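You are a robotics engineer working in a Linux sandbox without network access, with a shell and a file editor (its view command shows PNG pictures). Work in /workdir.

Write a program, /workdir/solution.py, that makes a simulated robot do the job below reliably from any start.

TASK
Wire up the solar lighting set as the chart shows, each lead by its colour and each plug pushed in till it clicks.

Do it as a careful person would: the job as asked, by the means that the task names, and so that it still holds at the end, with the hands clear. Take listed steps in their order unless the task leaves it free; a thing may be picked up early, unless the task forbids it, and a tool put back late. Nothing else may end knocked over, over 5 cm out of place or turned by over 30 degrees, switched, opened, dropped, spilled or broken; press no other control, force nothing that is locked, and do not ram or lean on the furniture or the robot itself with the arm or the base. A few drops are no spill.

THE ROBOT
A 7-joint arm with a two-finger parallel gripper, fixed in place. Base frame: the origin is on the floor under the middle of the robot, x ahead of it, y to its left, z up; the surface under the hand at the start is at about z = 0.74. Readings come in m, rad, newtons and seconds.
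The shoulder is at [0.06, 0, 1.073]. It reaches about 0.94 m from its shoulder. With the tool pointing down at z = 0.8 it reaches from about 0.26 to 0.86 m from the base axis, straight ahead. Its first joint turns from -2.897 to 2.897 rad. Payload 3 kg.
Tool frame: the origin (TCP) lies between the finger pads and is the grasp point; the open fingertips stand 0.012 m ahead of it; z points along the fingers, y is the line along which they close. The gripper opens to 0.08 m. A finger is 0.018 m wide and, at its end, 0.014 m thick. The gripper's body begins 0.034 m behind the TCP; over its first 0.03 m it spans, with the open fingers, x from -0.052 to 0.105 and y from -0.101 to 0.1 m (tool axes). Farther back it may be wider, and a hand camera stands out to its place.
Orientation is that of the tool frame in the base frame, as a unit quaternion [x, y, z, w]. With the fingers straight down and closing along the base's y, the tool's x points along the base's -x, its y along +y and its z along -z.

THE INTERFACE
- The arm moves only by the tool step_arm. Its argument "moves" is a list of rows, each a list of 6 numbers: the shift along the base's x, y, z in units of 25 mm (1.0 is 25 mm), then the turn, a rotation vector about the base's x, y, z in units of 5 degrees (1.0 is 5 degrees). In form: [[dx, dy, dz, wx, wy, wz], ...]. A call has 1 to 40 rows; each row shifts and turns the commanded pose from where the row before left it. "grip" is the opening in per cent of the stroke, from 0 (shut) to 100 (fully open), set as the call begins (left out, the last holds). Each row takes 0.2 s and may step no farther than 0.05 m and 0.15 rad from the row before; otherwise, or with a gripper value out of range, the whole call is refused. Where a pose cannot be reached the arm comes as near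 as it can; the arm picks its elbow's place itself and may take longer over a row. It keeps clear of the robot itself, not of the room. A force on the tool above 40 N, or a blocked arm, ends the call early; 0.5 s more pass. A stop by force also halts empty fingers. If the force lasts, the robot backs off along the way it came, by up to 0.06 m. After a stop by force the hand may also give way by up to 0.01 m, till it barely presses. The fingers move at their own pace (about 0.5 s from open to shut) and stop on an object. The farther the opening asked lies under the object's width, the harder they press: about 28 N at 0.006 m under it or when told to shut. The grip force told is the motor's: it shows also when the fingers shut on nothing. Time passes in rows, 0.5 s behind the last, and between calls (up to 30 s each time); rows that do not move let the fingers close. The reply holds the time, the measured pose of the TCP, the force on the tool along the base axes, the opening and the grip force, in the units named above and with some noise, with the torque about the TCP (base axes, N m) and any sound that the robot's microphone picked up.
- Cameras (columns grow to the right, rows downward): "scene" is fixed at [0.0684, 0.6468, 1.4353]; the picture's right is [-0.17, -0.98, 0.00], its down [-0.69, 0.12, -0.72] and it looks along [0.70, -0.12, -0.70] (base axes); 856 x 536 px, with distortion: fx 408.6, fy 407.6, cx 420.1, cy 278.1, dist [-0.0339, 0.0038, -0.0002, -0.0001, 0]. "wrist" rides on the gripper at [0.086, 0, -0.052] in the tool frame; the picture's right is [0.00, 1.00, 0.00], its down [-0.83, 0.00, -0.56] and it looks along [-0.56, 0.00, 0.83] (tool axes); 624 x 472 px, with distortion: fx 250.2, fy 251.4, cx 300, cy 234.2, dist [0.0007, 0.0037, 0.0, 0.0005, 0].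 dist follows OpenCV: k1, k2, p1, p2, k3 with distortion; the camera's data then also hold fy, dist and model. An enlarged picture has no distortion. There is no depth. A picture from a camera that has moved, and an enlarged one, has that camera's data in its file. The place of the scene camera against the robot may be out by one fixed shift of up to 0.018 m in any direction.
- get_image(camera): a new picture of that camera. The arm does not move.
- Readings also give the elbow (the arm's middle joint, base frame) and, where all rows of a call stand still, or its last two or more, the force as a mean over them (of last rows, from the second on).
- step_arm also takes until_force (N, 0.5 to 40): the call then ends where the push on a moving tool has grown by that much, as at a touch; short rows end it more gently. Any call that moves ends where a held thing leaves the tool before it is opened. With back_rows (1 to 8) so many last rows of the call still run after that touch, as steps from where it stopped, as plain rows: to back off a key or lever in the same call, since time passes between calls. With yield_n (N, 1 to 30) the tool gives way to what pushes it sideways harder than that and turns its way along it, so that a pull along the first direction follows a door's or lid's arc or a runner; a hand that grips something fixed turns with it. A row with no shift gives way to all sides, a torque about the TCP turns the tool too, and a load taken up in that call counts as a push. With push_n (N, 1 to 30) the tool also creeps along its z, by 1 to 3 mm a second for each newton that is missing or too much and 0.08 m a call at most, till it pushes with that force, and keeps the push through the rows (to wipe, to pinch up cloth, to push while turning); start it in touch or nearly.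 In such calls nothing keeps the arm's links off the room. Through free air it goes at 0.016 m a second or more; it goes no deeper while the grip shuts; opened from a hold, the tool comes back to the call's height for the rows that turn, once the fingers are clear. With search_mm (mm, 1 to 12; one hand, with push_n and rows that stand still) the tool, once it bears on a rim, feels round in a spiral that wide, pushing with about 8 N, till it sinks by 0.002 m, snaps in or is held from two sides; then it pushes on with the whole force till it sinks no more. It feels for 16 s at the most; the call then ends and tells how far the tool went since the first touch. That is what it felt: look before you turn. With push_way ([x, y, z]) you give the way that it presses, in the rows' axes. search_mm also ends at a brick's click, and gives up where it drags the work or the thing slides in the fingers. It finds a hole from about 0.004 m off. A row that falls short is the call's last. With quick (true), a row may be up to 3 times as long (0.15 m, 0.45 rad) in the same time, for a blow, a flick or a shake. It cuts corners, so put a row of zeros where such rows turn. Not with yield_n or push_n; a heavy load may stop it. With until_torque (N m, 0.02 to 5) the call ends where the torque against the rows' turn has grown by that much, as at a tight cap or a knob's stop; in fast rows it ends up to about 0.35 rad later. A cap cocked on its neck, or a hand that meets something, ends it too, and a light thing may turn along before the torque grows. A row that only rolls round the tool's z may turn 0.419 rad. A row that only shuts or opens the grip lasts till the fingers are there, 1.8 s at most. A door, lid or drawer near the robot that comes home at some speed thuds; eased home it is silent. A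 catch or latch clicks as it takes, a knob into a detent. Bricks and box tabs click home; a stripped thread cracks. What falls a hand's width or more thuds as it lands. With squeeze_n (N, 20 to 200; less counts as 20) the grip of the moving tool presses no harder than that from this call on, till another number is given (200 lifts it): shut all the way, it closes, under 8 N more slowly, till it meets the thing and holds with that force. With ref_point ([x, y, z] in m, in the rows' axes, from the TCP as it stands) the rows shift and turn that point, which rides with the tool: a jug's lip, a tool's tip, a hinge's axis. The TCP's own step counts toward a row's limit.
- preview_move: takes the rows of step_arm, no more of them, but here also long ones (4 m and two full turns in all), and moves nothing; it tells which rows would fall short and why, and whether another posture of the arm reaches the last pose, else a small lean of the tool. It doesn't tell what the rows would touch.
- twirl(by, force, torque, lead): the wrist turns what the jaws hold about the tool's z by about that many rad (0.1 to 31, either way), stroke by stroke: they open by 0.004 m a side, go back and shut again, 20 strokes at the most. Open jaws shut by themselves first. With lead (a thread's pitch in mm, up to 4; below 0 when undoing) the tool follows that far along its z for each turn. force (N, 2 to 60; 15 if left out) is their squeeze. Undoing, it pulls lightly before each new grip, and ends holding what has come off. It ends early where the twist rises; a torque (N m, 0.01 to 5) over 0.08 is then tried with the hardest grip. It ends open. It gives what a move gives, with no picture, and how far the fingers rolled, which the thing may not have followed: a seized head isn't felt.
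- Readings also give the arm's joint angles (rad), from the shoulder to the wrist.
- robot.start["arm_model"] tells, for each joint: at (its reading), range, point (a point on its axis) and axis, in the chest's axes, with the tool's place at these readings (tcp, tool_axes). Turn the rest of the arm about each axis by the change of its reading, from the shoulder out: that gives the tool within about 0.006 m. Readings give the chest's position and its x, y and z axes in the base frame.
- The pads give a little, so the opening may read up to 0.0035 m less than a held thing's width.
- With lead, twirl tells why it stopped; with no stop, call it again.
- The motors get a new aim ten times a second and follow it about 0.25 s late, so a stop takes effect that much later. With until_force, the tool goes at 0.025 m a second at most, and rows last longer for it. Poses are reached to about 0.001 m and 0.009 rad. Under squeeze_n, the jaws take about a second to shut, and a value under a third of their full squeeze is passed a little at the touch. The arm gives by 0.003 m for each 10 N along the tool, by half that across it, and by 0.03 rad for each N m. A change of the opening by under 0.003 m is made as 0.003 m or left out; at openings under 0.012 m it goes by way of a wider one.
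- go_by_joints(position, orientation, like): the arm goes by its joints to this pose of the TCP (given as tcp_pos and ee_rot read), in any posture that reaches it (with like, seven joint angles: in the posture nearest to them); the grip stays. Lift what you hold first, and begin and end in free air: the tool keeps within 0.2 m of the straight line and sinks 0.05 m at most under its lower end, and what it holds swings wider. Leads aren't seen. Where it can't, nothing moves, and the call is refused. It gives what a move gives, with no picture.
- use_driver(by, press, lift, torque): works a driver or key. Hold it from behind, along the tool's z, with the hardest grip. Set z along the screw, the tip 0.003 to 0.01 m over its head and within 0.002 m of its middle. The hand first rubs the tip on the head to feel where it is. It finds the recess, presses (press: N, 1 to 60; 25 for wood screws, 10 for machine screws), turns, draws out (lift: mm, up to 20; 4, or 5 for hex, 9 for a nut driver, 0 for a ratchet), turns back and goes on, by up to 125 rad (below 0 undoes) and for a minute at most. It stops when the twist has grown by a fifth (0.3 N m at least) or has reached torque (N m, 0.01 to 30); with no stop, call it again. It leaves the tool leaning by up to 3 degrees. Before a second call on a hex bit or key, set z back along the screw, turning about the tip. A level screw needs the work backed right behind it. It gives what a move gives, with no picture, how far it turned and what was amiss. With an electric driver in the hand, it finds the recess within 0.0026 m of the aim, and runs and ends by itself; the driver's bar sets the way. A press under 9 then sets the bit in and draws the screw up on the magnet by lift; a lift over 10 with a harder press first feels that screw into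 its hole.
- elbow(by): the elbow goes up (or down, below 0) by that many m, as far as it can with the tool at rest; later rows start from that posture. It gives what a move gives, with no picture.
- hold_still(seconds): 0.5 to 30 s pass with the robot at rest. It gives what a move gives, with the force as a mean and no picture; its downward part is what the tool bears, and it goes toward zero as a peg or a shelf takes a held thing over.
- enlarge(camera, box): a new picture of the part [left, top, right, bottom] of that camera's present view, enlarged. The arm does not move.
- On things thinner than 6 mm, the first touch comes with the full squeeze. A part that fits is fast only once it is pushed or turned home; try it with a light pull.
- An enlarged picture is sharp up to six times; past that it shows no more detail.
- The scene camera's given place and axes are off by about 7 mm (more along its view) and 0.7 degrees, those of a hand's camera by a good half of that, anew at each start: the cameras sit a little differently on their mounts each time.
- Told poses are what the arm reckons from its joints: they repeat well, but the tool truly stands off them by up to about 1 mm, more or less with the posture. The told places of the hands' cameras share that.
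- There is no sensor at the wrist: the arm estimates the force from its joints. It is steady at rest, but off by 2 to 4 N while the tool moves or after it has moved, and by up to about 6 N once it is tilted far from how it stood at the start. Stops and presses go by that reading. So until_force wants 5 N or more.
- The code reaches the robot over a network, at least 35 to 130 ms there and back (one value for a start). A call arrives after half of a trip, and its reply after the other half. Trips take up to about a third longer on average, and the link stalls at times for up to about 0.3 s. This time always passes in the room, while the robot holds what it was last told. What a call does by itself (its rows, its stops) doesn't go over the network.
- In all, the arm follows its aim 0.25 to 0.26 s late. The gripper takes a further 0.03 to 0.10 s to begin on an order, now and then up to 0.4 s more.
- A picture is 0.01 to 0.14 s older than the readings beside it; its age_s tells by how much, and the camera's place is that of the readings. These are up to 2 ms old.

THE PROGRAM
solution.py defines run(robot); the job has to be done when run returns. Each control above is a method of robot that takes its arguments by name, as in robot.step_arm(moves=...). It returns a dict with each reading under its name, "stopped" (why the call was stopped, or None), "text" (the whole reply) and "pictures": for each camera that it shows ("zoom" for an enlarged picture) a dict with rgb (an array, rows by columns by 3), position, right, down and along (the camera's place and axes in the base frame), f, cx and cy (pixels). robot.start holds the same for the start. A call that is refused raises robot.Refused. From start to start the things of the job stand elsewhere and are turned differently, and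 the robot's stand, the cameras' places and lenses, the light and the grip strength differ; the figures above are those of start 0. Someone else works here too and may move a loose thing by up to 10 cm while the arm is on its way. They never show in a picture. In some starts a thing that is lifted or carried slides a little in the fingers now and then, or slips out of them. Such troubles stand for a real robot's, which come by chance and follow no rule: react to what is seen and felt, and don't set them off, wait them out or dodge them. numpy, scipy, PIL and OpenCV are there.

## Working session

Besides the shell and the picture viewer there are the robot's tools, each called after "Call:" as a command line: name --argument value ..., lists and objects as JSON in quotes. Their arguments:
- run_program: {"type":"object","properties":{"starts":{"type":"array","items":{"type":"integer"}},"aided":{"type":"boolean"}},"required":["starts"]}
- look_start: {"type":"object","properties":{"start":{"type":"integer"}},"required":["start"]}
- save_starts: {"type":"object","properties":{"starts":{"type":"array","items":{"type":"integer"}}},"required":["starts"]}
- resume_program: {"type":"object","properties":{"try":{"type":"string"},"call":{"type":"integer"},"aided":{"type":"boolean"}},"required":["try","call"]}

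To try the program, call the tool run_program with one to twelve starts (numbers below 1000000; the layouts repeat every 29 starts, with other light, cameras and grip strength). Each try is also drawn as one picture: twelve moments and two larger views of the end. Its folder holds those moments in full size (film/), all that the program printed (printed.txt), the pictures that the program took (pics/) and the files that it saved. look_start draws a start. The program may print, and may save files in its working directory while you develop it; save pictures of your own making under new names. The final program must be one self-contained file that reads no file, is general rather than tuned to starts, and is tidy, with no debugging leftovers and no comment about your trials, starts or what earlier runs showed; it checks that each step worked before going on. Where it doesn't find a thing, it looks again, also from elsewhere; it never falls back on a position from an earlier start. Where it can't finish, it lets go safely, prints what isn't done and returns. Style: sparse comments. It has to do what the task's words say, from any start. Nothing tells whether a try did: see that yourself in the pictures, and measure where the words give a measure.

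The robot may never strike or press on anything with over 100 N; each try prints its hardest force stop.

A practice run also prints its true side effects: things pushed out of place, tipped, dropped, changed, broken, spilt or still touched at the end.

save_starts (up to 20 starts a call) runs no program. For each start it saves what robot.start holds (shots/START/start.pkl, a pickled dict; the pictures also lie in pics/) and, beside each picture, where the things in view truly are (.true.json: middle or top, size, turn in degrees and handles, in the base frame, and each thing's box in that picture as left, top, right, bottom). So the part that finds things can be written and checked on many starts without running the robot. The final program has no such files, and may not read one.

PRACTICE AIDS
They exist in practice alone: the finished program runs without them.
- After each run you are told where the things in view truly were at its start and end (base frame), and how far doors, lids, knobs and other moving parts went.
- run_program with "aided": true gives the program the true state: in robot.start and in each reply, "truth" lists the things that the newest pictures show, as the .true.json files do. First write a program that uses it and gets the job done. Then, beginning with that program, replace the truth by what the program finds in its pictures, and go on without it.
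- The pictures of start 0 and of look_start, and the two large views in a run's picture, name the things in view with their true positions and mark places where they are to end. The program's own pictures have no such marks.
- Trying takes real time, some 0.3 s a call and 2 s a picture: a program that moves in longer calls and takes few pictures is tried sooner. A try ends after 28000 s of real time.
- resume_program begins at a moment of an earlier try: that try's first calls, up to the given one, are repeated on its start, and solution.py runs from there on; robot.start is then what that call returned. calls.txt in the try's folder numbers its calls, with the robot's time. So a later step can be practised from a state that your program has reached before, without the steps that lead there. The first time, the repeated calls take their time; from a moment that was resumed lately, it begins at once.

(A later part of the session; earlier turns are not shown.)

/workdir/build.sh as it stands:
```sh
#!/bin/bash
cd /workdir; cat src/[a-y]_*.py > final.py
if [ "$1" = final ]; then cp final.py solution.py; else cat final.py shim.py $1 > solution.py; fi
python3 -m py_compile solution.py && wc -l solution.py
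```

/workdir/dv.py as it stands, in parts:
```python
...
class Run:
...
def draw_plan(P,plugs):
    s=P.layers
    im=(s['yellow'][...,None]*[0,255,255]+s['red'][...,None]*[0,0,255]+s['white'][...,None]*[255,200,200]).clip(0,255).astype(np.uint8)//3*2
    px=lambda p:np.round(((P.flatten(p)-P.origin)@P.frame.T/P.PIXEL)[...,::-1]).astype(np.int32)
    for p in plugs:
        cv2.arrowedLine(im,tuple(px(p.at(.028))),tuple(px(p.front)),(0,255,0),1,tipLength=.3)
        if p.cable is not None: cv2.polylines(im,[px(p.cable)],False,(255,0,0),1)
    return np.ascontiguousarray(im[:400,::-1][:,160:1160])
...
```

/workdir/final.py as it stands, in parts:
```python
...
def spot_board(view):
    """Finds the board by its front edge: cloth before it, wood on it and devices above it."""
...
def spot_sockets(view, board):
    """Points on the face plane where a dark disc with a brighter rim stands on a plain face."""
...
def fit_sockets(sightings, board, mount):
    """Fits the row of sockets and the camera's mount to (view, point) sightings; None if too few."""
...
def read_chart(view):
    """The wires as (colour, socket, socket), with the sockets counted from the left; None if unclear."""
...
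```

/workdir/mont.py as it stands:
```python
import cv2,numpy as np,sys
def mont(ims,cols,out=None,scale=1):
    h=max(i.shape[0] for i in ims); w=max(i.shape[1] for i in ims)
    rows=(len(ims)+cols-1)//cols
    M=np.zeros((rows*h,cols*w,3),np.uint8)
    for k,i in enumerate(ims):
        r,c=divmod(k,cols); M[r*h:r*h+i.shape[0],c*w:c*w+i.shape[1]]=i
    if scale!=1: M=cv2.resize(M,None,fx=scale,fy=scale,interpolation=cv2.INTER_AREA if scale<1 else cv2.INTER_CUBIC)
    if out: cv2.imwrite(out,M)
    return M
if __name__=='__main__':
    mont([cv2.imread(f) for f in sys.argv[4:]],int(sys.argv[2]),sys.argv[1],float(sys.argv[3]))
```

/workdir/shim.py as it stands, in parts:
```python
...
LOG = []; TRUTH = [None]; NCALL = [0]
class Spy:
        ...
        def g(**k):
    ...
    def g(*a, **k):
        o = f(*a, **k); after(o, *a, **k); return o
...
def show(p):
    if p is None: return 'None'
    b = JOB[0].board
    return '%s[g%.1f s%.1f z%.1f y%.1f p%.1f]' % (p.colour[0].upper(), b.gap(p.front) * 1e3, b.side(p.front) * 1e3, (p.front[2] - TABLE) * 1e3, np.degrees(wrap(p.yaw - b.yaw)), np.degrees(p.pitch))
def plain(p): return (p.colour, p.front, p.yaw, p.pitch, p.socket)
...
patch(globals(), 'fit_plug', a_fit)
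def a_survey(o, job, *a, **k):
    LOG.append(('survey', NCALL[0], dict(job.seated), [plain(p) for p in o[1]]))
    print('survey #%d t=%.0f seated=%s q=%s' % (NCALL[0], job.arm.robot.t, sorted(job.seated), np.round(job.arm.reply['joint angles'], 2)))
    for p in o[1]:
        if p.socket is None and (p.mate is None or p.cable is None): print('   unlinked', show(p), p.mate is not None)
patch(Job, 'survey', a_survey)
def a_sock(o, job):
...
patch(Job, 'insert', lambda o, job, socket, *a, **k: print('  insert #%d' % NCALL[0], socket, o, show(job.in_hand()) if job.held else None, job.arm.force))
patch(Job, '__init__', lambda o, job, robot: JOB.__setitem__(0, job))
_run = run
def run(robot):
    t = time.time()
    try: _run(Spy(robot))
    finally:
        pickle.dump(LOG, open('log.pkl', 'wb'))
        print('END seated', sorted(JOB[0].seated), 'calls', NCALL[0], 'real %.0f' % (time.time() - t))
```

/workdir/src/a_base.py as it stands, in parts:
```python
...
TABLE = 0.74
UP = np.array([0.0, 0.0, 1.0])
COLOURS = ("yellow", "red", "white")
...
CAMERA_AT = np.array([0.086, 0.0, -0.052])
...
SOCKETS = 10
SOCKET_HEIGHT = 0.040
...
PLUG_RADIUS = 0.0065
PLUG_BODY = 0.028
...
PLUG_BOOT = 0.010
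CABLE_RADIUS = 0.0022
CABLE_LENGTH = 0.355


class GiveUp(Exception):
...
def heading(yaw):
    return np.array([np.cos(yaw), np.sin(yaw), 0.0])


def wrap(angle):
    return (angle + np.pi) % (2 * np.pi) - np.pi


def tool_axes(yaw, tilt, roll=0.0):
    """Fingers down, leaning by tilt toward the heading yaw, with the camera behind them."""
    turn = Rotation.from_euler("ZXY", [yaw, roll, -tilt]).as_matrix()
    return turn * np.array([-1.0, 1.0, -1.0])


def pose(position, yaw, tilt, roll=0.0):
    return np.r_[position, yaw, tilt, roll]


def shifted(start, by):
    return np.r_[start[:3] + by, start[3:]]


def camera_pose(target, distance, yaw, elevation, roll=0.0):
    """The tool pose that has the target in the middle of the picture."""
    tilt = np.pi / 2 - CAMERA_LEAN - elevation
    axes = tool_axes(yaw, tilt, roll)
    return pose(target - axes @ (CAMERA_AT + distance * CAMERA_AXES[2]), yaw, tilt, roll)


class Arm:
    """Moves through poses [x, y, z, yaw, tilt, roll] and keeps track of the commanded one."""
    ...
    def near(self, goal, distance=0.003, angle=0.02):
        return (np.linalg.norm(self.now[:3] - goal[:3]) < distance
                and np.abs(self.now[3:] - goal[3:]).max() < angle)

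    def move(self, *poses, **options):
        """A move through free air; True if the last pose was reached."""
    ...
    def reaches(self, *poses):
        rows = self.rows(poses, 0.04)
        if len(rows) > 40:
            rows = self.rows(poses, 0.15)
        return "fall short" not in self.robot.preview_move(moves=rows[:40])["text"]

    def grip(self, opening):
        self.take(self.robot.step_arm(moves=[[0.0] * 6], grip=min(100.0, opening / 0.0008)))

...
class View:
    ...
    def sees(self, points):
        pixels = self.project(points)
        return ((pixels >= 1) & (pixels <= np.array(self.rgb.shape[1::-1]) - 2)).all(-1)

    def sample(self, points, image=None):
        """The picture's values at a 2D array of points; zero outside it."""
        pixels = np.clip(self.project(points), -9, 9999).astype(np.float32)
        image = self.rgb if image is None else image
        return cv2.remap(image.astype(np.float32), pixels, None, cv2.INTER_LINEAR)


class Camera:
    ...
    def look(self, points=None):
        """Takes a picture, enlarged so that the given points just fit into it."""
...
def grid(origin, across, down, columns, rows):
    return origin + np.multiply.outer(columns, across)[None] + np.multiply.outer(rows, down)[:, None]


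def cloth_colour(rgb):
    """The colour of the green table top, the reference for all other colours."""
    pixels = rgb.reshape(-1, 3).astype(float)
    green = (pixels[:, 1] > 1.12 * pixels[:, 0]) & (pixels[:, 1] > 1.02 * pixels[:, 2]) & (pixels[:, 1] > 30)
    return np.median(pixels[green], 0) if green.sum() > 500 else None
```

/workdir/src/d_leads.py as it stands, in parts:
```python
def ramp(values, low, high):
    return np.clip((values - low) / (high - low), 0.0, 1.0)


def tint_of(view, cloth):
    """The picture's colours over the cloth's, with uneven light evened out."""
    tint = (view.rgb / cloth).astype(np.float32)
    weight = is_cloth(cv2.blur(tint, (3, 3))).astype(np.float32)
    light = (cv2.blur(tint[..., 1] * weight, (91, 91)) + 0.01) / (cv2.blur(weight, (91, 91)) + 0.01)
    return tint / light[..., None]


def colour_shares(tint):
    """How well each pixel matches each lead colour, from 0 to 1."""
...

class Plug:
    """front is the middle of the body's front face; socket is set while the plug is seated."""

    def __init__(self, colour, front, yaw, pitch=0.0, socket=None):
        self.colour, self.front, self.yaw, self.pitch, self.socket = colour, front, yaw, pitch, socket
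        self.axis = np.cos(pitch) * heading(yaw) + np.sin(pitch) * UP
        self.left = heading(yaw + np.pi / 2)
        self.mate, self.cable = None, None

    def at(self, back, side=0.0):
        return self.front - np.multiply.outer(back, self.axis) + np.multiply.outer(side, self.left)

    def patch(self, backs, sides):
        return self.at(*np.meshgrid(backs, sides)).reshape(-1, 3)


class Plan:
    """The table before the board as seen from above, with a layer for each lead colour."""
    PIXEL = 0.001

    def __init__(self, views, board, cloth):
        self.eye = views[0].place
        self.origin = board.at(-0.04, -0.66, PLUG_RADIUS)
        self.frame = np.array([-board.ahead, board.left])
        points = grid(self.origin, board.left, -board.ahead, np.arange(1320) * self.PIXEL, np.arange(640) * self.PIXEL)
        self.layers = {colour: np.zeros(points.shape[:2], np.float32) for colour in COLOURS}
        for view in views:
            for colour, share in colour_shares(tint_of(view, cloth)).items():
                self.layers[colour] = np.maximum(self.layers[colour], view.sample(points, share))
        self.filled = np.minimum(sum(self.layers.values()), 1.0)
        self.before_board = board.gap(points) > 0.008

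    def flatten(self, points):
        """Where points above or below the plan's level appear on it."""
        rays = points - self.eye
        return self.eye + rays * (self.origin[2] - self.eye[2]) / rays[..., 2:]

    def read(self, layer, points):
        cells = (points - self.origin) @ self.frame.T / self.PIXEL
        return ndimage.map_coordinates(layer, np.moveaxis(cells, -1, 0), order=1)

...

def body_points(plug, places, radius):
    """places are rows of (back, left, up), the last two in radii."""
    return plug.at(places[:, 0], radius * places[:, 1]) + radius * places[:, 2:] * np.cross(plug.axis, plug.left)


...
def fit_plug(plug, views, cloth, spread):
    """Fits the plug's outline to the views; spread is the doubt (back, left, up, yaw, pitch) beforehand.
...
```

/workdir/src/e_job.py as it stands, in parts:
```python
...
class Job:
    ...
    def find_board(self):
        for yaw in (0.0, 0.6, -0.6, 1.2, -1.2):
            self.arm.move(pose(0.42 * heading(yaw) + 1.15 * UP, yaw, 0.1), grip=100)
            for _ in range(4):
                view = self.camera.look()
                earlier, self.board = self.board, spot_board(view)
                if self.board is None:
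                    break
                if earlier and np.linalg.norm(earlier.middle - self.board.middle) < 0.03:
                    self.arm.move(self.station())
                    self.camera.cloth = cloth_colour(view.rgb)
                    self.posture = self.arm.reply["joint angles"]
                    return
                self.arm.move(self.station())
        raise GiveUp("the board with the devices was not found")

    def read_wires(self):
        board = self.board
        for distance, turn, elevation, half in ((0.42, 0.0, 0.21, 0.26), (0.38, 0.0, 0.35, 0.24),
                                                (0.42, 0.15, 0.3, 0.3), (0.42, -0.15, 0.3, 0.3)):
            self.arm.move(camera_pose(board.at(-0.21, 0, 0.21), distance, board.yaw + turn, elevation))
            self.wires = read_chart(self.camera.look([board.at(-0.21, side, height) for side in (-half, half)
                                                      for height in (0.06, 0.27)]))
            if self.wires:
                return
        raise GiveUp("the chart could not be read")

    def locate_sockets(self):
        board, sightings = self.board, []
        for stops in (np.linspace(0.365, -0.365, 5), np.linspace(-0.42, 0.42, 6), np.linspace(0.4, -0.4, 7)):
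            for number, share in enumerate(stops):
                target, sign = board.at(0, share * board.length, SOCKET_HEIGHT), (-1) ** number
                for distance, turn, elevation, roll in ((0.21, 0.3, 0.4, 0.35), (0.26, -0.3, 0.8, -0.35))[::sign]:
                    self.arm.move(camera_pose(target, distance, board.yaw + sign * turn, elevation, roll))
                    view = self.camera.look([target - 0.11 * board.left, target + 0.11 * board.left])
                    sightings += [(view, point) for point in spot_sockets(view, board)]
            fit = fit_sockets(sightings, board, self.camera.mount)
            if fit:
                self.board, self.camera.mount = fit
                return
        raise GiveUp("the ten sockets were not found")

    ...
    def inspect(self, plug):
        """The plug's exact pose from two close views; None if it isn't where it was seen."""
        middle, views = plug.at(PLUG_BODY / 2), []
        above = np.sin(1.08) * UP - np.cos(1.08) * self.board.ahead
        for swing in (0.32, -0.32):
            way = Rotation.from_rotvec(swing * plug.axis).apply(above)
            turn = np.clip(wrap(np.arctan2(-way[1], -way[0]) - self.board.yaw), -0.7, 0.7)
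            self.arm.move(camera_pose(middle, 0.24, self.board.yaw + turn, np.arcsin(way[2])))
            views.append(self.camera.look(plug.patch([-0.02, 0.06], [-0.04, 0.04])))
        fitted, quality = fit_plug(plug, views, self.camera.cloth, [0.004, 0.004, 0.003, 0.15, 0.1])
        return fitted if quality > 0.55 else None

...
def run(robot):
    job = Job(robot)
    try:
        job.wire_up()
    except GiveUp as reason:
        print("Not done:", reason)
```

View /workdir/tmp/a.png

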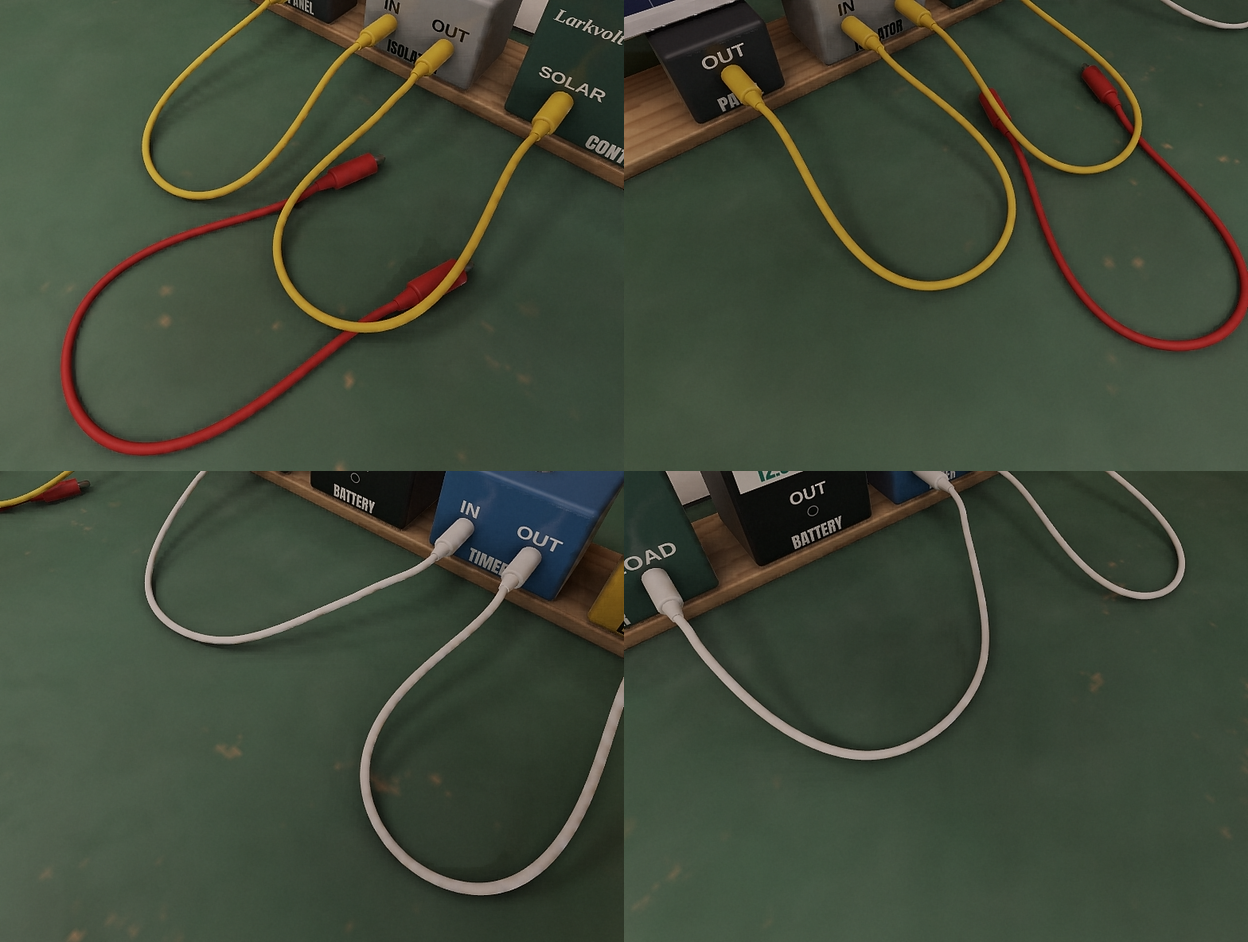

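```bash
cd /workdir && python3 - <<'E'
s=open('src/d_leads.py').read()
i=s.index('class Plug:'); j=s.index('def body_points')
new='''class Plug:
    """front is the middle of the body's front face; socket is set while the plug is seated."""

    def __init__(self, colour, front, yaw, pitch=0.0, socket=None):
        self.colour, self.front, self.yaw, self.pitch, self.socket = colour, front, yaw, pitch, socket
        self.axis = np.cos(pitch) * heading(yaw) + np.sin(pitch) * UP
        self.left = heading(yaw + np.pi / 2)
        self.mate, self.cable, self.doubt = None, None, 0.0

    def at(self, back, side=0.0):
        return self.front - np.multiply.outer(back, self.axis) + np.multiply.outer(side, self.left)

    def patch(self, backs, sides):
        return self.at(*np.meshgrid(backs, sides)).reshape(-1, 3)

    def beads(self):
        """The plug as rows of (x, y, z, radius)."""
        backs = np.array([-0.007, -0.002, 0.005, 0.011, 0.017, 0.023, 0.031, 0.036])
        return np.c_[self.at(backs), np.where((backs > 0) & (backs < PLUG_BODY), PLUG_RADIUS, 0.0035)]


def cable_heights(count, first_seated, last_seated):
    """A cable slopes down from a seated plug until it lies on the table."""
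    slope = SOCKET_HEIGHT - 0.255 * CABLE_STEP * np.arange(count)
    return TABLE + np.maximum(np.maximum(slope * first_seated, slope[::-1] * last_seated), CABLE_RADIUS)


class Plan:
    """The table before the board as seen from above, with a layer for each lead colour."""
    PIXEL = 0.001
    NO_LINK = 30.0

    def __init__(self, views, board, cloth):
        self.eye = views[0].place
        self.origin = board.at(-0.04, -0.66, PLUG_RADIUS)
        self.frame = np.array([-board.ahead, board.left])
        points = grid(self.origin, board.left, -board.ahead, np.arange(1320) * self.PIXEL, np.arange(640) * self.PIXEL)
        self.layers = {colour: np.zeros(points.shape[:2], np.float32) for colour in COLOURS}
        for view in views:
            for colour, share in colour_shares(tint_of(view, cloth)).items():
                self.layers[colour] = np.maximum(self.layers[colour], view.sample(points, share))
        self.filled = np.minimum(sum(self.layers.values()), 1.0)
        self.unseen = ~np.any([view.sees(points) for view in views], axis=0)
        self.before_board = board.gap(points) > 0.008

    def along_rays(self, points, heights):
        rays = points - self.eye
        return self.eye + rays * ((heights - self.eye[2]) / rays[..., 2])[..., None]

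    def flatten(self, points):
        """Where points above or below the plan's level appear on it."""
        return self.along_rays(points, self.origin[2])

    def read(self, layer, points):
        cells = (points - self.origin) @ self.frame.T / self.PIXEL
        return ndimage.map_coordinates(layer, np.moveaxis(cells, -1, 0), order=1)

    def shows(self, plug):
        body = plug.patch(np.arange(0.014, 0.034, 0.002), [-0.003, 0.0, 0.003])
        return self.read(self.layers[plug.colour], self.flatten(body)).mean() > 0.45

    def plugs(self, colour, count):
        """The likeliest loose plugs: a wide body with a boot behind it and nothing ahead of it."""
        own = self.layers[colour]
        seen = 0.45 * own + 0.55 * self.filled
        wide = cv2.distanceTransform(((seen > 0.3) & self.before_board).astype(np.uint8), cv2.DIST_L2, 3) > 4
        cells = np.argwhere(wide & (cv2.blur(own, (15, 15)) > 0.25))
        middles = self.origin + cells[cells.sum(1) % 2 == 0] @ self.frame * self.PIXEL
        if not len(middles):
            return []
        yaws = np.arange(-np.pi, np.pi, 0.09)
        scores = []
        for yaw in yaws:
            model = Plug(colour, PLUG_BODY / 2 * heading(yaw), yaw)
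            parts = ((1.0, seen, model.patch(np.linspace(0.001, 0.026, 8), [-0.0052, -0.002, 0.002, 0.0052])),
                     (0.3, seen, model.patch(np.linspace(0.031, 0.042, 4), [-0.0015, 0.0015])),
                     (-0.3, own, model.patch([-0.004, -0.006], [-0.004, 0.0, 0.004])),
                     (-0.2, own, model.patch([0.033, 0.037], [-0.0065, 0.0065])),
                     (-0.3, own, model.patch(np.linspace(0.002, 0.026, 4), [-0.0095, 0.0095])))
            scores.append(sum(weight * self.read(layer, middles[:, None] + part).mean(1)
                              for weight, layer, part in parts))
        scores = np.array(scores)
        found = []
        while len(found) < count and scores.max() > 0.75:
            turn, cell = np.unravel_index(scores.argmax(), scores.shape)
            plug = Plug(colour, middles[cell] + PLUG_BODY / 2 * heading(yaws[turn]), yaws[turn])
            plug.doubt = 20 * (1.3 - scores.max())
            found.append(plug)
            offsets = middles - middles[cell]
            scores[:, (np.abs(offsets @ plug.axis) < 0.026) & (np.abs(offsets @ plug.left) < 0.009)] = 0
        return found

    def tail(self, plug):
        end, before = self.flatten(plug.at(np.array([PLUG_BODY + PLUG_BOOT, PLUG_BODY])))
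        return end, np.arctan2(*(end - before)[1::-1])

    def trace(self, plug, others):
        """Follows the cable from a plug by a beam search.

        Gives (cost, path) for ending at each of the others and, last, for ending wherever it leads.
        """
        turns = np.linspace(-0.24, 0.24, 9)
        match = cv2.GaussianBlur(0.3 * self.layers[plug.colour] + 0.7 * self.filled, (0, 0), 1.2)
        match[self.unseen] = 0.6
        place, yaw = self.tail(plug)
        paths = (place + np.multiply.outer(np.linspace(-0.003, 0.003, 5), plug.left))[:, None]
        yaws, costs = np.full(5, yaw), np.zeros(5)
        goals = [self.tail(other) for other in others]
        best = [(np.inf, None)] * (len(others) + 1)
        for count in range(1, int(1.15 * CABLE_LENGTH / CABLE_STEP)):
            yaws = (yaws[:, None] + turns).ravel()
            parents = np.arange(len(yaws)) // len(turns)
            places = paths[parents, -1] + CABLE_STEP * np.c_[np.cos(yaws), np.sin(yaws), np.zeros(len(yaws))]
            costs = (costs[:, None] + 6.0 * turns ** 2).ravel() + 0.8 - self.read(match, places)
            order = np.argsort(costs)
            cells = np.round(np.c_[places[order, :2] / 0.002, yaws[order] / 0.15]) @ [1e7, 1e3, 1]
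            keep = order[np.sort(np.unique(cells, return_index=True)[1])[:200]]
            yaws, costs = yaws[keep], costs[keep]
            paths = np.concatenate([paths[parents[keep]], places[keep, None]], axis=1)
            for number, (goal, goal_yaw) in enumerate(goals):
                total = (costs + np.linalg.norm(paths[:, -1] - goal, axis=1) / 0.002
                         + 6.0 * wrap(yaws - goal_yaw + np.pi) ** 2 + ((count * CABLE_STEP - CABLE_LENGTH) / 0.025) ** 2)
                if total.min() < best[number][0]:
                    best[number] = total.min(), paths[total.argmin()]
            if count == int(CABLE_LENGTH / CABLE_STEP):
                best[-1] = costs[0] + 22.0, paths[0]
        return best

    def leads(self, colour, wires, seated):
        """The plugs of one colour, each with its mate and cable; fewer if a lead can't be made out."""
        ends = seated + self.plugs(colour, 2 * len(wires) - len(seated) + 1)
        links = {}
        for first, plug in enumerate(ends):
            *closed, (cost, path) = self.trace(plug, ends[first + 1:])
            links[first, -1 - first] = cost + plug.doubt, path
            for second, (cost, path) in enumerate(closed, first + 1):
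                sockets = plug.socket, ends[second].socket
                if sockets[1] is None or tuple(sorted(sockets)) in wires:
                    links[first, second] = cost + plug.doubt + ends[second].doubt, path
        good = [pair for pair in links if links[pair][0] < self.NO_LINK]
        choices = [pairs for count in range(len(wires) + 1) for pairs in itertools.combinations(good, count)
                   if len(set(np.ravel(pairs))) == 2 * count]
        chosen = min(choices, key=lambda pairs: sum(links[pair][0] - self.NO_LINK - 10 * (pair[0] < len(seated))
                                                    - 10 * (0 <= pair[1] < len(seated)) for pair in pairs))
        plugs = []
        for first, second in chosen:
            plug, path = ends[first], links[first, second][1]
            if second >= 0:
                mate = ends[second]
            else:
                yaw = np.arctan2(*(path[-1] - path[-5])[1::-1])
                mate = Plug(colour, path[-1] + (PLUG_BODY + PLUG_BOOT) * heading(yaw), yaw)
                mate.doubt = self.NO_LINK
            plug.mate, mate.mate = mate, plug
            plug.cable = self.along_rays(path, cable_heights(len(path), plug.socket is not None, mate.socket is not None))
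            mate.cable = plug.cable[::-1]
            plugs += [plug, mate]
        return plugs


'''
open('src/d_leads.py','w').write(s[:i]+new+s[j:])
a=open('src/a_base.py').read()
a=a.replace("CABLE_LENGTH = 0.355\n","CABLE_LENGTH = 0.355\nCABLE_STEP = 0.003\n")
open('src/a_base.py','w').write(a)
E
cat > src/e_room.py <<'E'


# The grasp leans so that the hand clears the devices ahead and its camera clears the table behind.
GRASP_TILT = np.radians(31.5)
GRASP_BACK = 0.024
GRASP_RISE = 0.0093
OPENING = 0.021
CARRY_HEIGHT = TABLE + 0.075

# Low and high corners, in the tool frame, of the fingers, the palm and the boxes on either side of it.
HAND = np.array([[[-0.009, -0.026, -0.034], [0.009, 0.026, 0.012]],
                 [[-0.032, -0.103, -0.160], [0.032, 0.103, -0.034]],
                 [[-0.053, -0.050, -0.160], [0.000, 0.050, -0.044]],
                 [[0.000, -0.050, -0.110], [0.105, 0.050, -0.050]]])


def lowest(tilt):
    """The height of the TCP with the fingertips just off the table."""
    return TABLE + 0.0006 + 0.012 * np.cos(tilt) + 0.009 * abs(np.sin(tilt))


def cable_beads(cable):
    return np.c_[cable, np.full(len(cable), CABLE_RADIUS)]


def finger_room(grasp, beads):
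    """How far the open fingers stay from the beads when they come straight down to the grasp."""
    yaw, tilt = grasp[3], max(grasp[4], 1e-3)
    offsets, radius = beads[:, :3] - grasp[:3], beads[:, 3]
    top = beads[:, 2] + radius - TABLE
    ahead = offsets @ heading(yaw) - 0.012 * np.sin(tilt) + 0.009 * np.cos(tilt)
    outside = np.max([np.abs(offsets @ heading(yaw + np.pi / 2)) - OPENING / 2 - 0.014,
                      ahead - np.minimum(top / np.tan(tilt), 0.018 * np.cos(tilt)),
                      -ahead - top * np.tan(tilt)], axis=0)
    return (outside - radius).min(initial=1.0)


class Room:
    """What is in the hand's way, and what to do next."""

    def __init__(self, board, wires, seated, plugs):
        self.board, self.wires, self.seated, self.plugs = board, wires, seated, plugs
        self.loose = [plug for plug in plugs if plug.socket is None]
        profile = ([(0.0, height) for height in np.arange(0.0, 0.115, 0.01)]
                   + [(-back, 0.11 + back) for back in np.arange(0.015, 0.15, 0.015)])
        self.solid = np.array([board.at(gap, side, height) for gap, height in profile
                               for side in np.arange(-board.length / 2, board.length / 2, 0.01)]
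                              + [board.sockets[socket] - gap * board.ahead + rise * UP for socket in seated
                                 for gap in (0.01, 0.02, 0.03, 0.04) for rise in (0.007, -0.005, -0.017, -0.029)])

    def hand_room(self, goal):
        """How far the hand stays from the devices and the seated plugs."""
        local = ((self.solid - goal[:3]) @ tool_axes(*goal[3:]))[:, None]
        return np.maximum(HAND[:, 0] - local, local - HAND[:, 1]).max(2).min()

    def kept_off(self, goal):
        while self.hand_room(goal) < 0.008:
            goal = shifted(goal, -0.005 * self.board.ahead)
        return goal

    def beads(self, plug, skipped=slice(0, 25)):
        """All plugs and cables but this plug and a stretch of its cable."""
        cables = [other.cable for other in self.plugs[::2] if other not in (plug, plug.mate)]
        cables.append(np.delete(plug.cable, skipped, axis=0))
        return np.vstack([other.beads() for other in self.plugs if other is not plug] + list(map(cable_beads, cables)))

    def grasp(self, plug):
        tilt = min(GRASP_TILT + plug.pitch, np.radians(33))
        place = plug.at(GRASP_BACK) + GRASP_RISE * np.cross(plug.axis, plug.left)
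        place[2] = max(place[2], lowest(tilt))
        return pose(place, self.board.yaw + wrap(plug.yaw - self.board.yaw), tilt)

    def leeway(self, plug, shift=np.zeros(3), beads=None):
        grasp = shifted(self.grasp(plug), shift)
        return min(finger_room(grasp, self.beads(plug) if beads is None else beads), self.hand_room(grasp) - 0.004)

    def wire(self, plug):
        """The chart's pair of sockets for this plug's lead."""
        wires = [wire[1:] for wire in self.wires if wire[0] == plug.colour]
        if plug.mate.socket is not None:
            return next(wire for wire in wires if plug.mate.socket in wire)
        spare = [wire for wire in wires if not set(wire) & set(self.seated)]
        middles = [self.board.side(end.front + end.mate.front) for end in self.plugs[::2]
                   if end.colour == plug.colour and end.socket is None and end.mate.socket is None]
        middle = self.board.side(plug.front + plug.mate.front)
        if len(middles) == len(spare):
            return sorted(spare)[sum(other > middle for other in middles)]
        return min(spare, key=lambda wire: abs(self.board.side(self.board.sockets[list(wire)].sum(0)) - middle), default=None)

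    def socket(self, plug):
        wire = self.wire(plug)
        if plug.mate.socket is not None:
            return sum(wire) - plug.mate.socket
        return wire[0] if self.board.side(plug.front) > self.board.side(plug.mate.front) else wire[1]

    def covered_by(self, plug):
        """How many loose plugs would lie under this plug's lead once it is wired."""
        first, second = self.board.sockets[list(self.wire(plug))] - (PLUG_BODY + PLUG_BOOT) * self.board.ahead
        angles = np.linspace(0, np.pi, int(CABLE_LENGTH / CABLE_STEP))
        depth = 0.155 - 0.17 * np.linalg.norm(first - second)
        across = np.sign(np.cos(angles)) * np.abs(np.cos(angles)) ** 0.6
        loop = ((first + second) / 2 + np.multiply.outer(across, (first - second) / 2)
                - np.multiply.outer(depth * np.sin(angles), self.board.ahead))
        loop[:, 2] = cable_heights(len(loop), True, True)
        return sum(finger_room(self.grasp(other), cable_beads(loop)) < 0.002
                   for other in self.loose if other not in (plug, plug.mate))

    def choices(self, missed):
        """(plug, whether it can be taken as it lies), best first; missed lists places where that failed."""
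        ranked = []
        for plug in self.loose:
            if self.wire(plug) is None:
                continue
            leeway = self.leeway(plug)
            failures = sum(np.linalg.norm(plug.front - place) < 0.008 for place in missed)
            ready = leeway > -0.001 and plug.doubt < Plan.NO_LINK and failures < 2
            cost = (0.5 * ramp(leeway, 0.005, -0.001) + 0.5 * failures) if ready else 4.0
            if plug.mate.socket is None:
                travel = self.board.sockets[list(self.wire(plug))].sum(0) - plug.front - plug.mate.front
                trailing = (plug.mate.front - plug.front) @ self.board.left * np.sign(travel @ self.board.left) > 0
                cost += 4.5 + self.covered_by(plug) + trailing * min(1.2, 4 * abs(travel @ self.board.left))
            ranked.append((cost, plug, ready))
        return [choice[1:] for choice in sorted(ranked, key=lambda choice: choice[0])]

    def pulls(self, plug, missed):
        """(grasp on the cable, shift) that would draw the plug into the open, best first."""
        board, beads, ranked = self.board, self.beads(plug, slice(0, 60)), []
        shifts = [length * heading(yaw) for length in (0.04, 0.07, 0.10, 0.14) for yaw in np.arange(0, 6.2, np.pi / 8)]
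        leeways = [min(self.leeway(plug, shift, beads), 0.015) for shift in shifts]
        for step in range(6, 72, 5):
            place = plug.cable[step]
            if place[2] > TABLE + 0.01:
                break
            yaw = wrap(np.arctan2(*(plug.cable[step - 3] - plug.cable[step + 3])[1::-1]) - board.yaw)
            yaw = board.yaw + (yaw if abs(yaw) < 1.7 else wrap(yaw + np.pi))
            grasp = pose(np.r_[place[:2], lowest(0.1)], yaw, 0.1)
            room = min(finger_room(grasp, self.beads(plug, slice(max(step - 12, 0), step + 12))), self.hand_room(grasp) - 0.004)
            away = (place - plug.front)[:2] / np.linalg.norm((place - plug.front)[:2])
            options = []
            for shift, leeway in zip(shifts, leeways):
                goal = place + shift
                taut = plug.mate.socket is not None and (np.linalg.norm(goal - plug.cable[-1])
                                                         > CABLE_LENGTH - step * CABLE_STEP - 0.04)
                if (shift[:2] @ away > min(0.8, step / 25) * np.linalg.norm(shift) and not taut and board.gap(goal) < 0.4
                        and abs(board.side(goal)) < 0.5 and self.hand_room(shifted(grasp, shift)) > 0.008):
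                    options.append((np.linalg.norm(shift) - 15 * leeway, shift))
            if options and room > -0.006:
                cost, shift = min(options, key=lambda option: option[0])
                failures = sum(np.linalg.norm(place - spot) < 0.01 for spot in missed)
                ranked.append((cost + step * CABLE_STEP + 25 * max(0.0, 0.004 - room) + 0.3 * failures, grasp, shift))
        return [pull[1:] for pull in sorted(ranked, key=lambda pull: pull[0])]
E
cat > src/f_job.py <<'E'


class Job:
    def __init__(self, robot):
        self.arm = Arm(robot)
        self.camera = Camera(self.arm)
        self.board, self.wires, self.room, self.held = None, None, None, None
        self.seated, self.missed = {}, []

    def station(self, gap=0.30, side=0.0):
        tilt = np.radians(-12)
        return pose(self.board.at(gap, side, 0.45) - tool_axes(self.board.yaw, tilt) @ CAMERA_AT, self.board.yaw, tilt)

    def find_board(self):
        for yaw in (0.0, 0.6, -0.6, 1.2, -1.2):
            self.arm.move(pose(0.42 * heading(yaw) + 1.15 * UP, yaw, 0.1), grip=100)
            for _ in range(4):
                view = self.camera.look()
                earlier, self.board = self.board, spot_board(view)
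                if self.board is None:
                    break
                if earlier and np.linalg.norm(earlier.middle - self.board.middle) < 0.03:
                    self.camera.cloth = cloth_colour(view.rgb)
                    return
                self.arm.move(self.station())
        raise GiveUp("the board with the devices was not found")

    def read_wires(self):
        board = self.board
        for distance, turn, elevation, half in ((0.42, 0.0, 0.21, 0.26), (0.38, 0.0, 0.35, 0.24),
                                                (0.42, 0.15, 0.3, 0.3), (0.42, -0.15, 0.3, 0.3)):
            self.arm.move(camera_pose(board.at(-0.21, 0, 0.21), distance, board.yaw + turn, elevation))
            self.wires = read_chart(self.camera.look([board.at(-0.21, side, height) for side in (-half, half)
                                                      for height in (0.06, 0.27)]))
            if self.wires:
                return
        raise GiveUp("the chart could not be read")

    def locate_sockets(self):
        board, sightings = self.board, []
        for stops in (np.linspace(0.365, -0.365, 5), np.linspace(-0.42, 0.42, 6), np.linspace(0.4, -0.4, 7)):
            for number, share in enumerate(stops):
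                target, sign = board.at(0, share * board.length, SOCKET_HEIGHT), (-1) ** number
                for distance, turn, elevation, roll in ((0.21, 0.3, 0.4, 0.35), (0.26, -0.3, 0.8, -0.35))[::sign]:
                    self.arm.move(camera_pose(target, distance, board.yaw + sign * turn, elevation, roll))
                    view = self.camera.look([target - 0.11 * board.left, target + 0.11 * board.left])
                    sightings += [(view, point) for point in spot_sockets(view, board)]
            fit = fit_sockets(sightings, board, self.camera.mount)
            if fit:
                self.board, self.camera.mount = fit
                return
        raise GiveUp("the ten sockets were not found")

    def home(self, socket):
        return Plug(self.seated[socket], self.board.sockets[socket], self.board.yaw, socket=socket)

    def survey(self):
        """Makes out all leads, looking from elsewhere if one is unclear."""
        board, best = self.board, None
        for gap, side in ((0.30, 0.0), (0.27, 0.17), (0.27, -0.17), (0.38, 0.0)):
            self.arm.move(self.station(gap, side), grip=100)
            plan = Plan([self.camera.look([board.at(near, edge) for near in (-0.04, gap + 0.14)
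                                           for edge in (-0.02 * sign, 0.56 * sign)]) for sign in (-1, 1)],
                        board, self.camera.cloth)
            held = [socket for socket in self.seated if plan.shows(self.home(socket))]
            plugs = []
            for colour in COLOURS:
                plugs += plan.leads(colour, [wire[1:] for wire in self.wires if wire[0] == colour],
                                    [self.home(socket) for socket in held if self.seated[socket] == colour])
            merit = sum(1.0 if plug.doubt < Plan.NO_LINK else 0.5 for plug in plugs)
            if best is None or merit > best[0]:
                best = merit, plugs, held
            if merit == SOCKETS:
                break
        _, plugs, held = best
        self.seated = {socket: self.seated[socket] for socket in held}
        self.room = Room(board, self.wires, self.seated, plugs)

    def inspect(self, plug):
        """The plug's exact pose from two close views; None if it isn't where it was seen."""
        middle, views = plug.at(PLUG_BODY / 2), []
        above = np.sin(1.08) * UP - np.cos(1.08) * self.board.ahead
        for swing in (0.32, -0.32):
            way = Rotation.from_rotvec(swing * plug.axis).apply(above)
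            turn = np.clip(wrap(np.arctan2(-way[1], -way[0]) - self.board.yaw), -0.7, 0.7)
            self.arm.move(self.room.kept_off(camera_pose(middle, 0.24, self.board.yaw + turn, np.arcsin(way[2]))))
            views.append(self.camera.look(plug.patch([-0.02, 0.06], [-0.04, 0.04])))
        fitted, quality = fit_plug(plug, views, self.camera.cloth, [0.004, 0.004, 0.003, 0.15, 0.1])
        resting = PLUG_RADIUS + PLUG_BODY / 2 * abs(np.sin(fitted.pitch))
        if fitted.at(PLUG_BODY / 2)[2] < TABLE + resting + 0.0015:
            fitted.front[2] += TABLE + resting - fitted.at(PLUG_BODY / 2)[2]
        return fitted if quality > 0.55 else None

    def close_on(self, grasp):
        """Comes down to the grasp and shuts the fingers; False if the way was blocked."""
        arm = self.arm
        if not arm.move(shifted(grasp, 0.13 * UP), shifted(grasp, 0.045 * UP), grip=OPENING / 0.0008):
            return False
        arm.step(grasp, speed=0.008, until_force=12)
        if not arm.near(grasp, 0.003, 0.05):
            return False
        arm.grip(0.0)
        return True

    def holding(self):
        return 0.0095 < self.arm.width < 0.0135

    def pick(self, plug):
        arm = self.arm
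        if not (self.close_on(self.room.grasp(plug)) and self.holding()):
            return False
        self.held = (plug.colour, arm.axes.T @ (plug.front - arm.tcp) * [1, 0, 1], arm.now[4] - plug.pitch)
        return True

    def in_hand(self):
        colour, front, tilt = self.held
        return Plug(colour, self.arm.tcp + self.arm.axes @ front, self.arm.now[3], self.arm.now[4] - tilt)

    def before(self, socket, gap):
        """The pose that has the held plug in line with the socket, its body that far from the face."""
        _, front, tilt = self.held
        tilt = max(tilt, np.radians(30))
        place = self.board.sockets[socket] - gap * self.board.ahead
        return pose(place - tool_axes(self.board.yaw, tilt) @ front, self.board.yaw, tilt)

    def carry(self, socket):
        start, end = self.arm.aim.copy(), self.before(socket, 0.045)
        start[2] = end[2] = CARRY_HEIGHT
        path = [self.room.kept_off(start + share * (end - start)) for share in np.linspace(0, 1, 7)]
        return self.arm.move(*path, self.before(socket, 0.022), speed=0.02) and self.holding()

    def insert(self, socket):
        arm = self.arm
        plug = self.in_hand()
        view = self.camera.look(plug.patch([0.0, PLUG_BODY], [-0.01, 0.01]))
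        fit_plug(plug, [view], self.camera.cloth, [0.002, 0.0005, 0.003, 0.01, 0.03])
        arm.step(self.before(socket, 0.012))
        arm.sounds = ""
        arm.step(self.before(socket, -0.007), speed=0.003, until_force=22)
        if "snap" not in arm.sounds:
            arm.step(self.before(socket, 0.012))
            arm.step(arm.aim, push_n=22, push_way=self.board.ahead.tolist(), search_mm=5)
            arm.aim = arm.now.copy()
        if "snap" not in arm.sounds:
            arm.step(self.before(socket, 0.03), speed=0.01)
            return False
        arm.step(shifted(arm.aim, (arm.tcp - arm.aim[:3]) @ self.board.ahead * self.board.ahead))
        self.seated[socket] = plug.colour
        return True

    def let_go(self):
        arm = self.arm
        arm.grip(OPENING + 0.004)
        self.held = None
        clear = shifted(arm.aim, -0.04 * arm.axes[:, 2] if self.board.gap(arm.tcp) < 0.04 else 0.04 * UP)
        arm.move(clear, self.room.kept_off(shifted(clear, 0.09 * UP - 0.03 * self.board.ahead)))

    def put_down(self):
        spot = self.room.kept_off(shifted(self.arm.aim, -0.03 * self.board.ahead))
        low = spot.copy()
        low[2] = lowest(low[4]) + 0.003
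        self.arm.step(spot, self.room.kept_off(low), speed=0.015, until_force=12)

    def plug_in(self, plug):
        socket = self.room.socket(plug)
        seen = self.inspect(plug)
        if seen is None:
            self.missed.append(plug.front)
            return
        if not self.pick(seen):
            self.missed.append(plug.front)
        elif not (self.carry(socket) and self.insert(socket)) and self.holding():
            self.put_down()
        self.let_go()

    def draw_out(self, grasp, shift):
        """Takes a lead by its cable and draws it along the table."""
        arm = self.arm
        self.missed.append(np.r_[grasp[:2], TABLE + CABLE_RADIUS])
        if self.close_on(grasp) and 0.001 < arm.width < 0.007:
            lifted = shifted(arm.aim, 0.014 * UP)
            arm.step(lifted, shifted(lifted, shift), shifted(grasp, shift + 0.004 * UP), speed=0.012)
        self.let_go()

    def act(self):
        """Does the best next step; False if there is none."""
        for plug, ready in self.room.choices(self.missed):
            grasp = self.room.grasp(plug)
            if ready and self.arm.reaches(shifted(grasp, 0.13 * UP), grasp):
                self.plug_in(plug)
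                return True
            for grasp, shift in self.room.pulls(plug, self.missed)[:4]:
                if self.arm.reaches(shifted(grasp, 0.13 * UP), grasp, shifted(grasp, shift)):
                    self.draw_out(grasp, shift)
                    return True
        return False

    def wire_up(self):
        if self.board is None:
            self.find_board()
            self.read_wires()
            self.locate_sockets()
        for _ in range(24):
            self.survey()
            if len(self.seated) == SOCKETS or not self.act():
                return


def run(robot):
    job = Job(robot)
    try:
        job.wire_up()
    except GiveUp as reason:
        print("Not done:", reason)
E
rm src/e_job.py
python3 - <<'E'
s=open('shim.py').read()
i=s.index('def a_survey'); j=s.index("patch(Job, 'survey'")
s=s[:i]+'''def a_survey(o, job, *a, **k):
    ps = job.room.plugs
    LOG.append(('survey', NCALL[0], dict(job.seated), [plain(p) for p in ps], [p.cable for p in ps], [p.doubt for p in ps]))
    print('survey #%d t=%.0f seated=%s n=%d %s' % (NCALL[0], job.arm.robot.t, ''.join(map(str, sorted(job.seated))), len(ps), ' '.join('HIDDEN ' + show(p) for p in ps if p.doubt >= Plan.NO_LINK)))
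'''+s[j:]
s=s.replace("patch(Job, '__init__'","""patch(Job, 'carry', lambda o, job, *a, **k: o or print('  CARRY FAILED #%d w=%.4f' % (NCALL[0], job.arm.width), job.arm.now - job.arm.aim))
patch(Job, 'close_on', lambda o, job, g: o or print('  BLOCKED #%d' % NCALL[0], job.arm.now - g, job.arm.reply['joint angles']))
patch(Job, 'draw_out', lambda o, job, g, s: print('  DRAW #%d g%.0f s%.0f y%.0f by g%.0f s%.0f' % (NCALL[0], job.board.gap(g[:3]) * 1e3, job.board.side(g[:3]) * 1e3, np.degrees(g[3] - job.board.yaw), -s @ job.board.ahead * 1e3, s @ job.board.left * 1e3)))
patch(Arm, 'reaches', lambda o, *a: o or print('  UNREACHABLE #%d' % NCALL[0]))
patch(Job, '__init__'""")
s=s.replace("        print('END seated'","        print(' ' * 3000); print('END seated'")
open('shim.py','w').write(s)
d=open('dv.py').read()
d+='''
def survey_plugs(e):
    ps=[Plug(*p) for p in e[3]]
    for k,p in enumerate(ps): p.cable=e[4][k]; p.doubt=e[5][k]; p.mate=ps[k^1]
    return ps
'''
open('dv.py','w').write(d)
E
cat > t6.py <<'E'
from dv import *
import time
R=Run('011_start0'); ims=[]
for e in R.surveys:
    P=R.plan(e[1]); t=time.time(); seated=e[2]
    home=lambda s:Plug(seated[s],R.board.sockets[s],R.board.yaw,socket=s)
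    ps=[]
    for c in COLOURS: ps+=P.leads(c,[w[1:] for w in R.wires if w[0]==c],[home(s) for s in seated if seated[s]==c])
    room=Room(R.board,R.wires,seated,ps); ch=room.choices([])
    f=lambda p:'%s%.0f'%(p.colour[0],R.board.side(p.front)*1e3)
    print(e[1],len(ps),all(P.shows(home(s)) for s in seated),'maxdoubt %.1f'%max(p.doubt for p in ps),[(f(p),bool(r),room.socket(p),round(room.leeway(p)*1e3),int(room.covered_by(p))) for p,r in ch],'%.1fs'%(time.time()-t))
    for p,r in ch:
        if not r: t=time.time(); print('   ',f(p),[(round(R.board.gap(g[:3])*1e3),round(R.board.side(g[:3])*1e3),np.round(s[:2]*1e3)) for g,s in room.pulls(p,[])[:3]],time.time()-t)
    ims.append(draw_plan(P,ps))
mont(ims[2:5]+ims[7:],2,'tmp/b.png',.75)
E
python3 t6.py
```

```text
30 10 True maxdoubt 1.3 [('y259', True, 1, 45, 0), ('w-260', True, 8, 19, 0), ('w-333', True, 9, 47, 0), ('y338', True, 0, 48, 0), ('w-96', True, 7, 24, 1), ('w-18', True, 5, 32, 1), ('r80', True, 6, 49, 2), ('y-187', True, 3, 23, 2), ('r154', True, 4, 37, 2), ('y-109', False, 2, -7, 2)] 2.1s
    y-109 [(242, -128, array([-49., -49.])), (256, -131, array([-49., -49.])), (270, -138, array([-49., -49.]))] 0.2755458354949951
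48 10 True maxdoubt 1.2 [('w-372', True, 9, 49, 0), ('y259', True, 1, 45, 0), ('y338', True, 0, 48, 0), ('w-96', True, 7, 24, 1), ('w-18', True, 5, 32, 1), ('r80', True, 6, 49, 2), ('r154', True, 4, 37, 2), ('y-110', False, 2, -6, 2), ('y-187', False, 3, -6, 2)] 2.0s
    y-110 [(244, -128, array([-92., -38.])), (259, -133, array([-28., -28.])), (272, -140, array([-28., -28.]))] 0.2412128448486328
    y-187 [(255, -220, array([-49., -49.])), (269, -215, array([-49., -49.])), (240, -222, array([-49., -49.]))] 0.16007494926452637
66 10 True maxdoubt 1.2 [('y259', True, 1, 45, 0), ('y339', True, 0, 49, 0), ('w-96', True, 7, 24, 1), ('w-18', True, 5, 32, 1), ('r80', True, 6, 49, 2), ('y-187', True, 3, 20, 2), ('r154', True, 4, 37, 2), ('y-109', False, 2, -7, 2)] 1.3s
    y-109 [(241, -128, array([-49., -49.])), (256, -131, array([-49., -49.])), (270, -138, array([-49., -49.]))] 0.16110467910766602
84 10 True maxdoubt 1.8 [('y-137', True, 3, 0, 2), ('y259', True, 1, 45, 0), ('w-86', True, 7, 19, 0), ('y338', True, 0, 48, 0), ('w-18', True, 5, 32, 0), ('r80', True, 6, 0, 2), ('r154', False, 4, -4, 2)] 1.4s
    r154 [(137, 174, array([ 0., 40.])), (151, 180, array([-15.,  37.])), (164, 188, array([-15.,  37.]))] 0.14942312240600586
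102 10 True maxdoubt 30.0 [('y259', True, 1, 45, 0), ('w-86', True, 7, 18, 0), ('y339', True, 0, 49, 0), ('w-19', True, 5, 33, 0), ('r74', False, 6, -13, 1), ('r154', False, 4, -16, 1)] 0.9s
    r74 [(204, 111, array([-71.,  71.])), (218, 114, array([-71.,  71.])), (233, 119, array([-71.,  71.]))] 0.1571028232574463
    r154 [(177, 195, array([-92.,  38.])), (191, 203, array([-92.,  38.])), (205, 208, array([-92.,  38.]))] 0.1790022850036621
120 10 True maxdoubt 30.0 [('w-14', True, 5, 0, 0), ('y259', True, 1, 45, 0), ('y339', True, 0, 49, 0), ('r79', False, 6, -13, 0), ('r154', False, 4, -16, 0)] 1.2s
    r79 [(204, 110, array([-71.,  71.])), (219, 114, array([-71.,  71.])), (233, 119, array([-71.,  71.]))] 0.21047163009643555
    r154 [(177, 195, array([-92.,  38.])), (191, 203, array([-92.,  38.])), (205, 208, array([-92.,  38.]))] 0.20789217948913574
138 10 True maxdoubt 30.0 [('y259', True, 1, 44, 0), ('y339', True, 0, 49, 0), ('r78', False, 6, -13, 0), ('r154', False, 4, -16, 0)] 1.2s
    r78 [(204, 111, array([-71.,  71.])), (219, 114, array([-71.,  71.])), (233, 118, array([-71.,  71.]))] 0.22458720207214355
    r154 [(177, 195, array([-92.,  38.])), (191, 202, array([-92.,  38.])), (205, 208, array([-92.,  38.]))] 0.21262192726135254
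158 10 True maxdoubt 30.0 [('y205', True, 1, 8, 0), ('y352', True, 0, 23, 0), ('r79', False, 6, -13, 0), ('r154', False, 4, -16, 0)] 1.2s
    r79 [(204, 111, array([-92.,  38.])), (218, 114, array([-92.,  38.])), (233, 118, array([-92.,  38.]))] 0.22473716735839844
    r154 [(261, 202, array([-100.,    0.])), (270, 190, array([-100.,    0.])), (275, 176, array([-100.,    0.]))] 0.21986627578735352
176 10 True maxdoubt 10.8 [('y352', True, 0, 23, 0), ('r73', False, 6, -13, 0), ('r154', False, 4, -16, 0)] 1.5s
    r73 [(201, 110, array([-71.,  71.])), (216, 113, array([-71.,  71.])), (230, 118, array([-71.,  71.]))] 0.21499967575073242
    r154 [(234, 213, array([-100.,    0.])), (249, 210, array([-100.,    0.])), (261, 202, array([-100.,    0.]))] 0.21455073356628418
194 10 True maxdoubt 10.8 [('r87', False, 6, -12, 0), ('r155', False, 4, -15, 0)] 1.5s
    r87 [(203, 111, array([-65.,  27.])), (217, 115, array([-65.,  27.])), (232, 118, array([-65.,  27.]))] 0.2244265079498291
    r155 [(206, 209, array([-100.,    0.])), (220, 213, array([-100.,    0.])), (235, 214, array([-100.,    0.]))] 0.21821951866149902
```

```bash
cd /workdir && ./build.sh
```

```text
1096 solution.py
```

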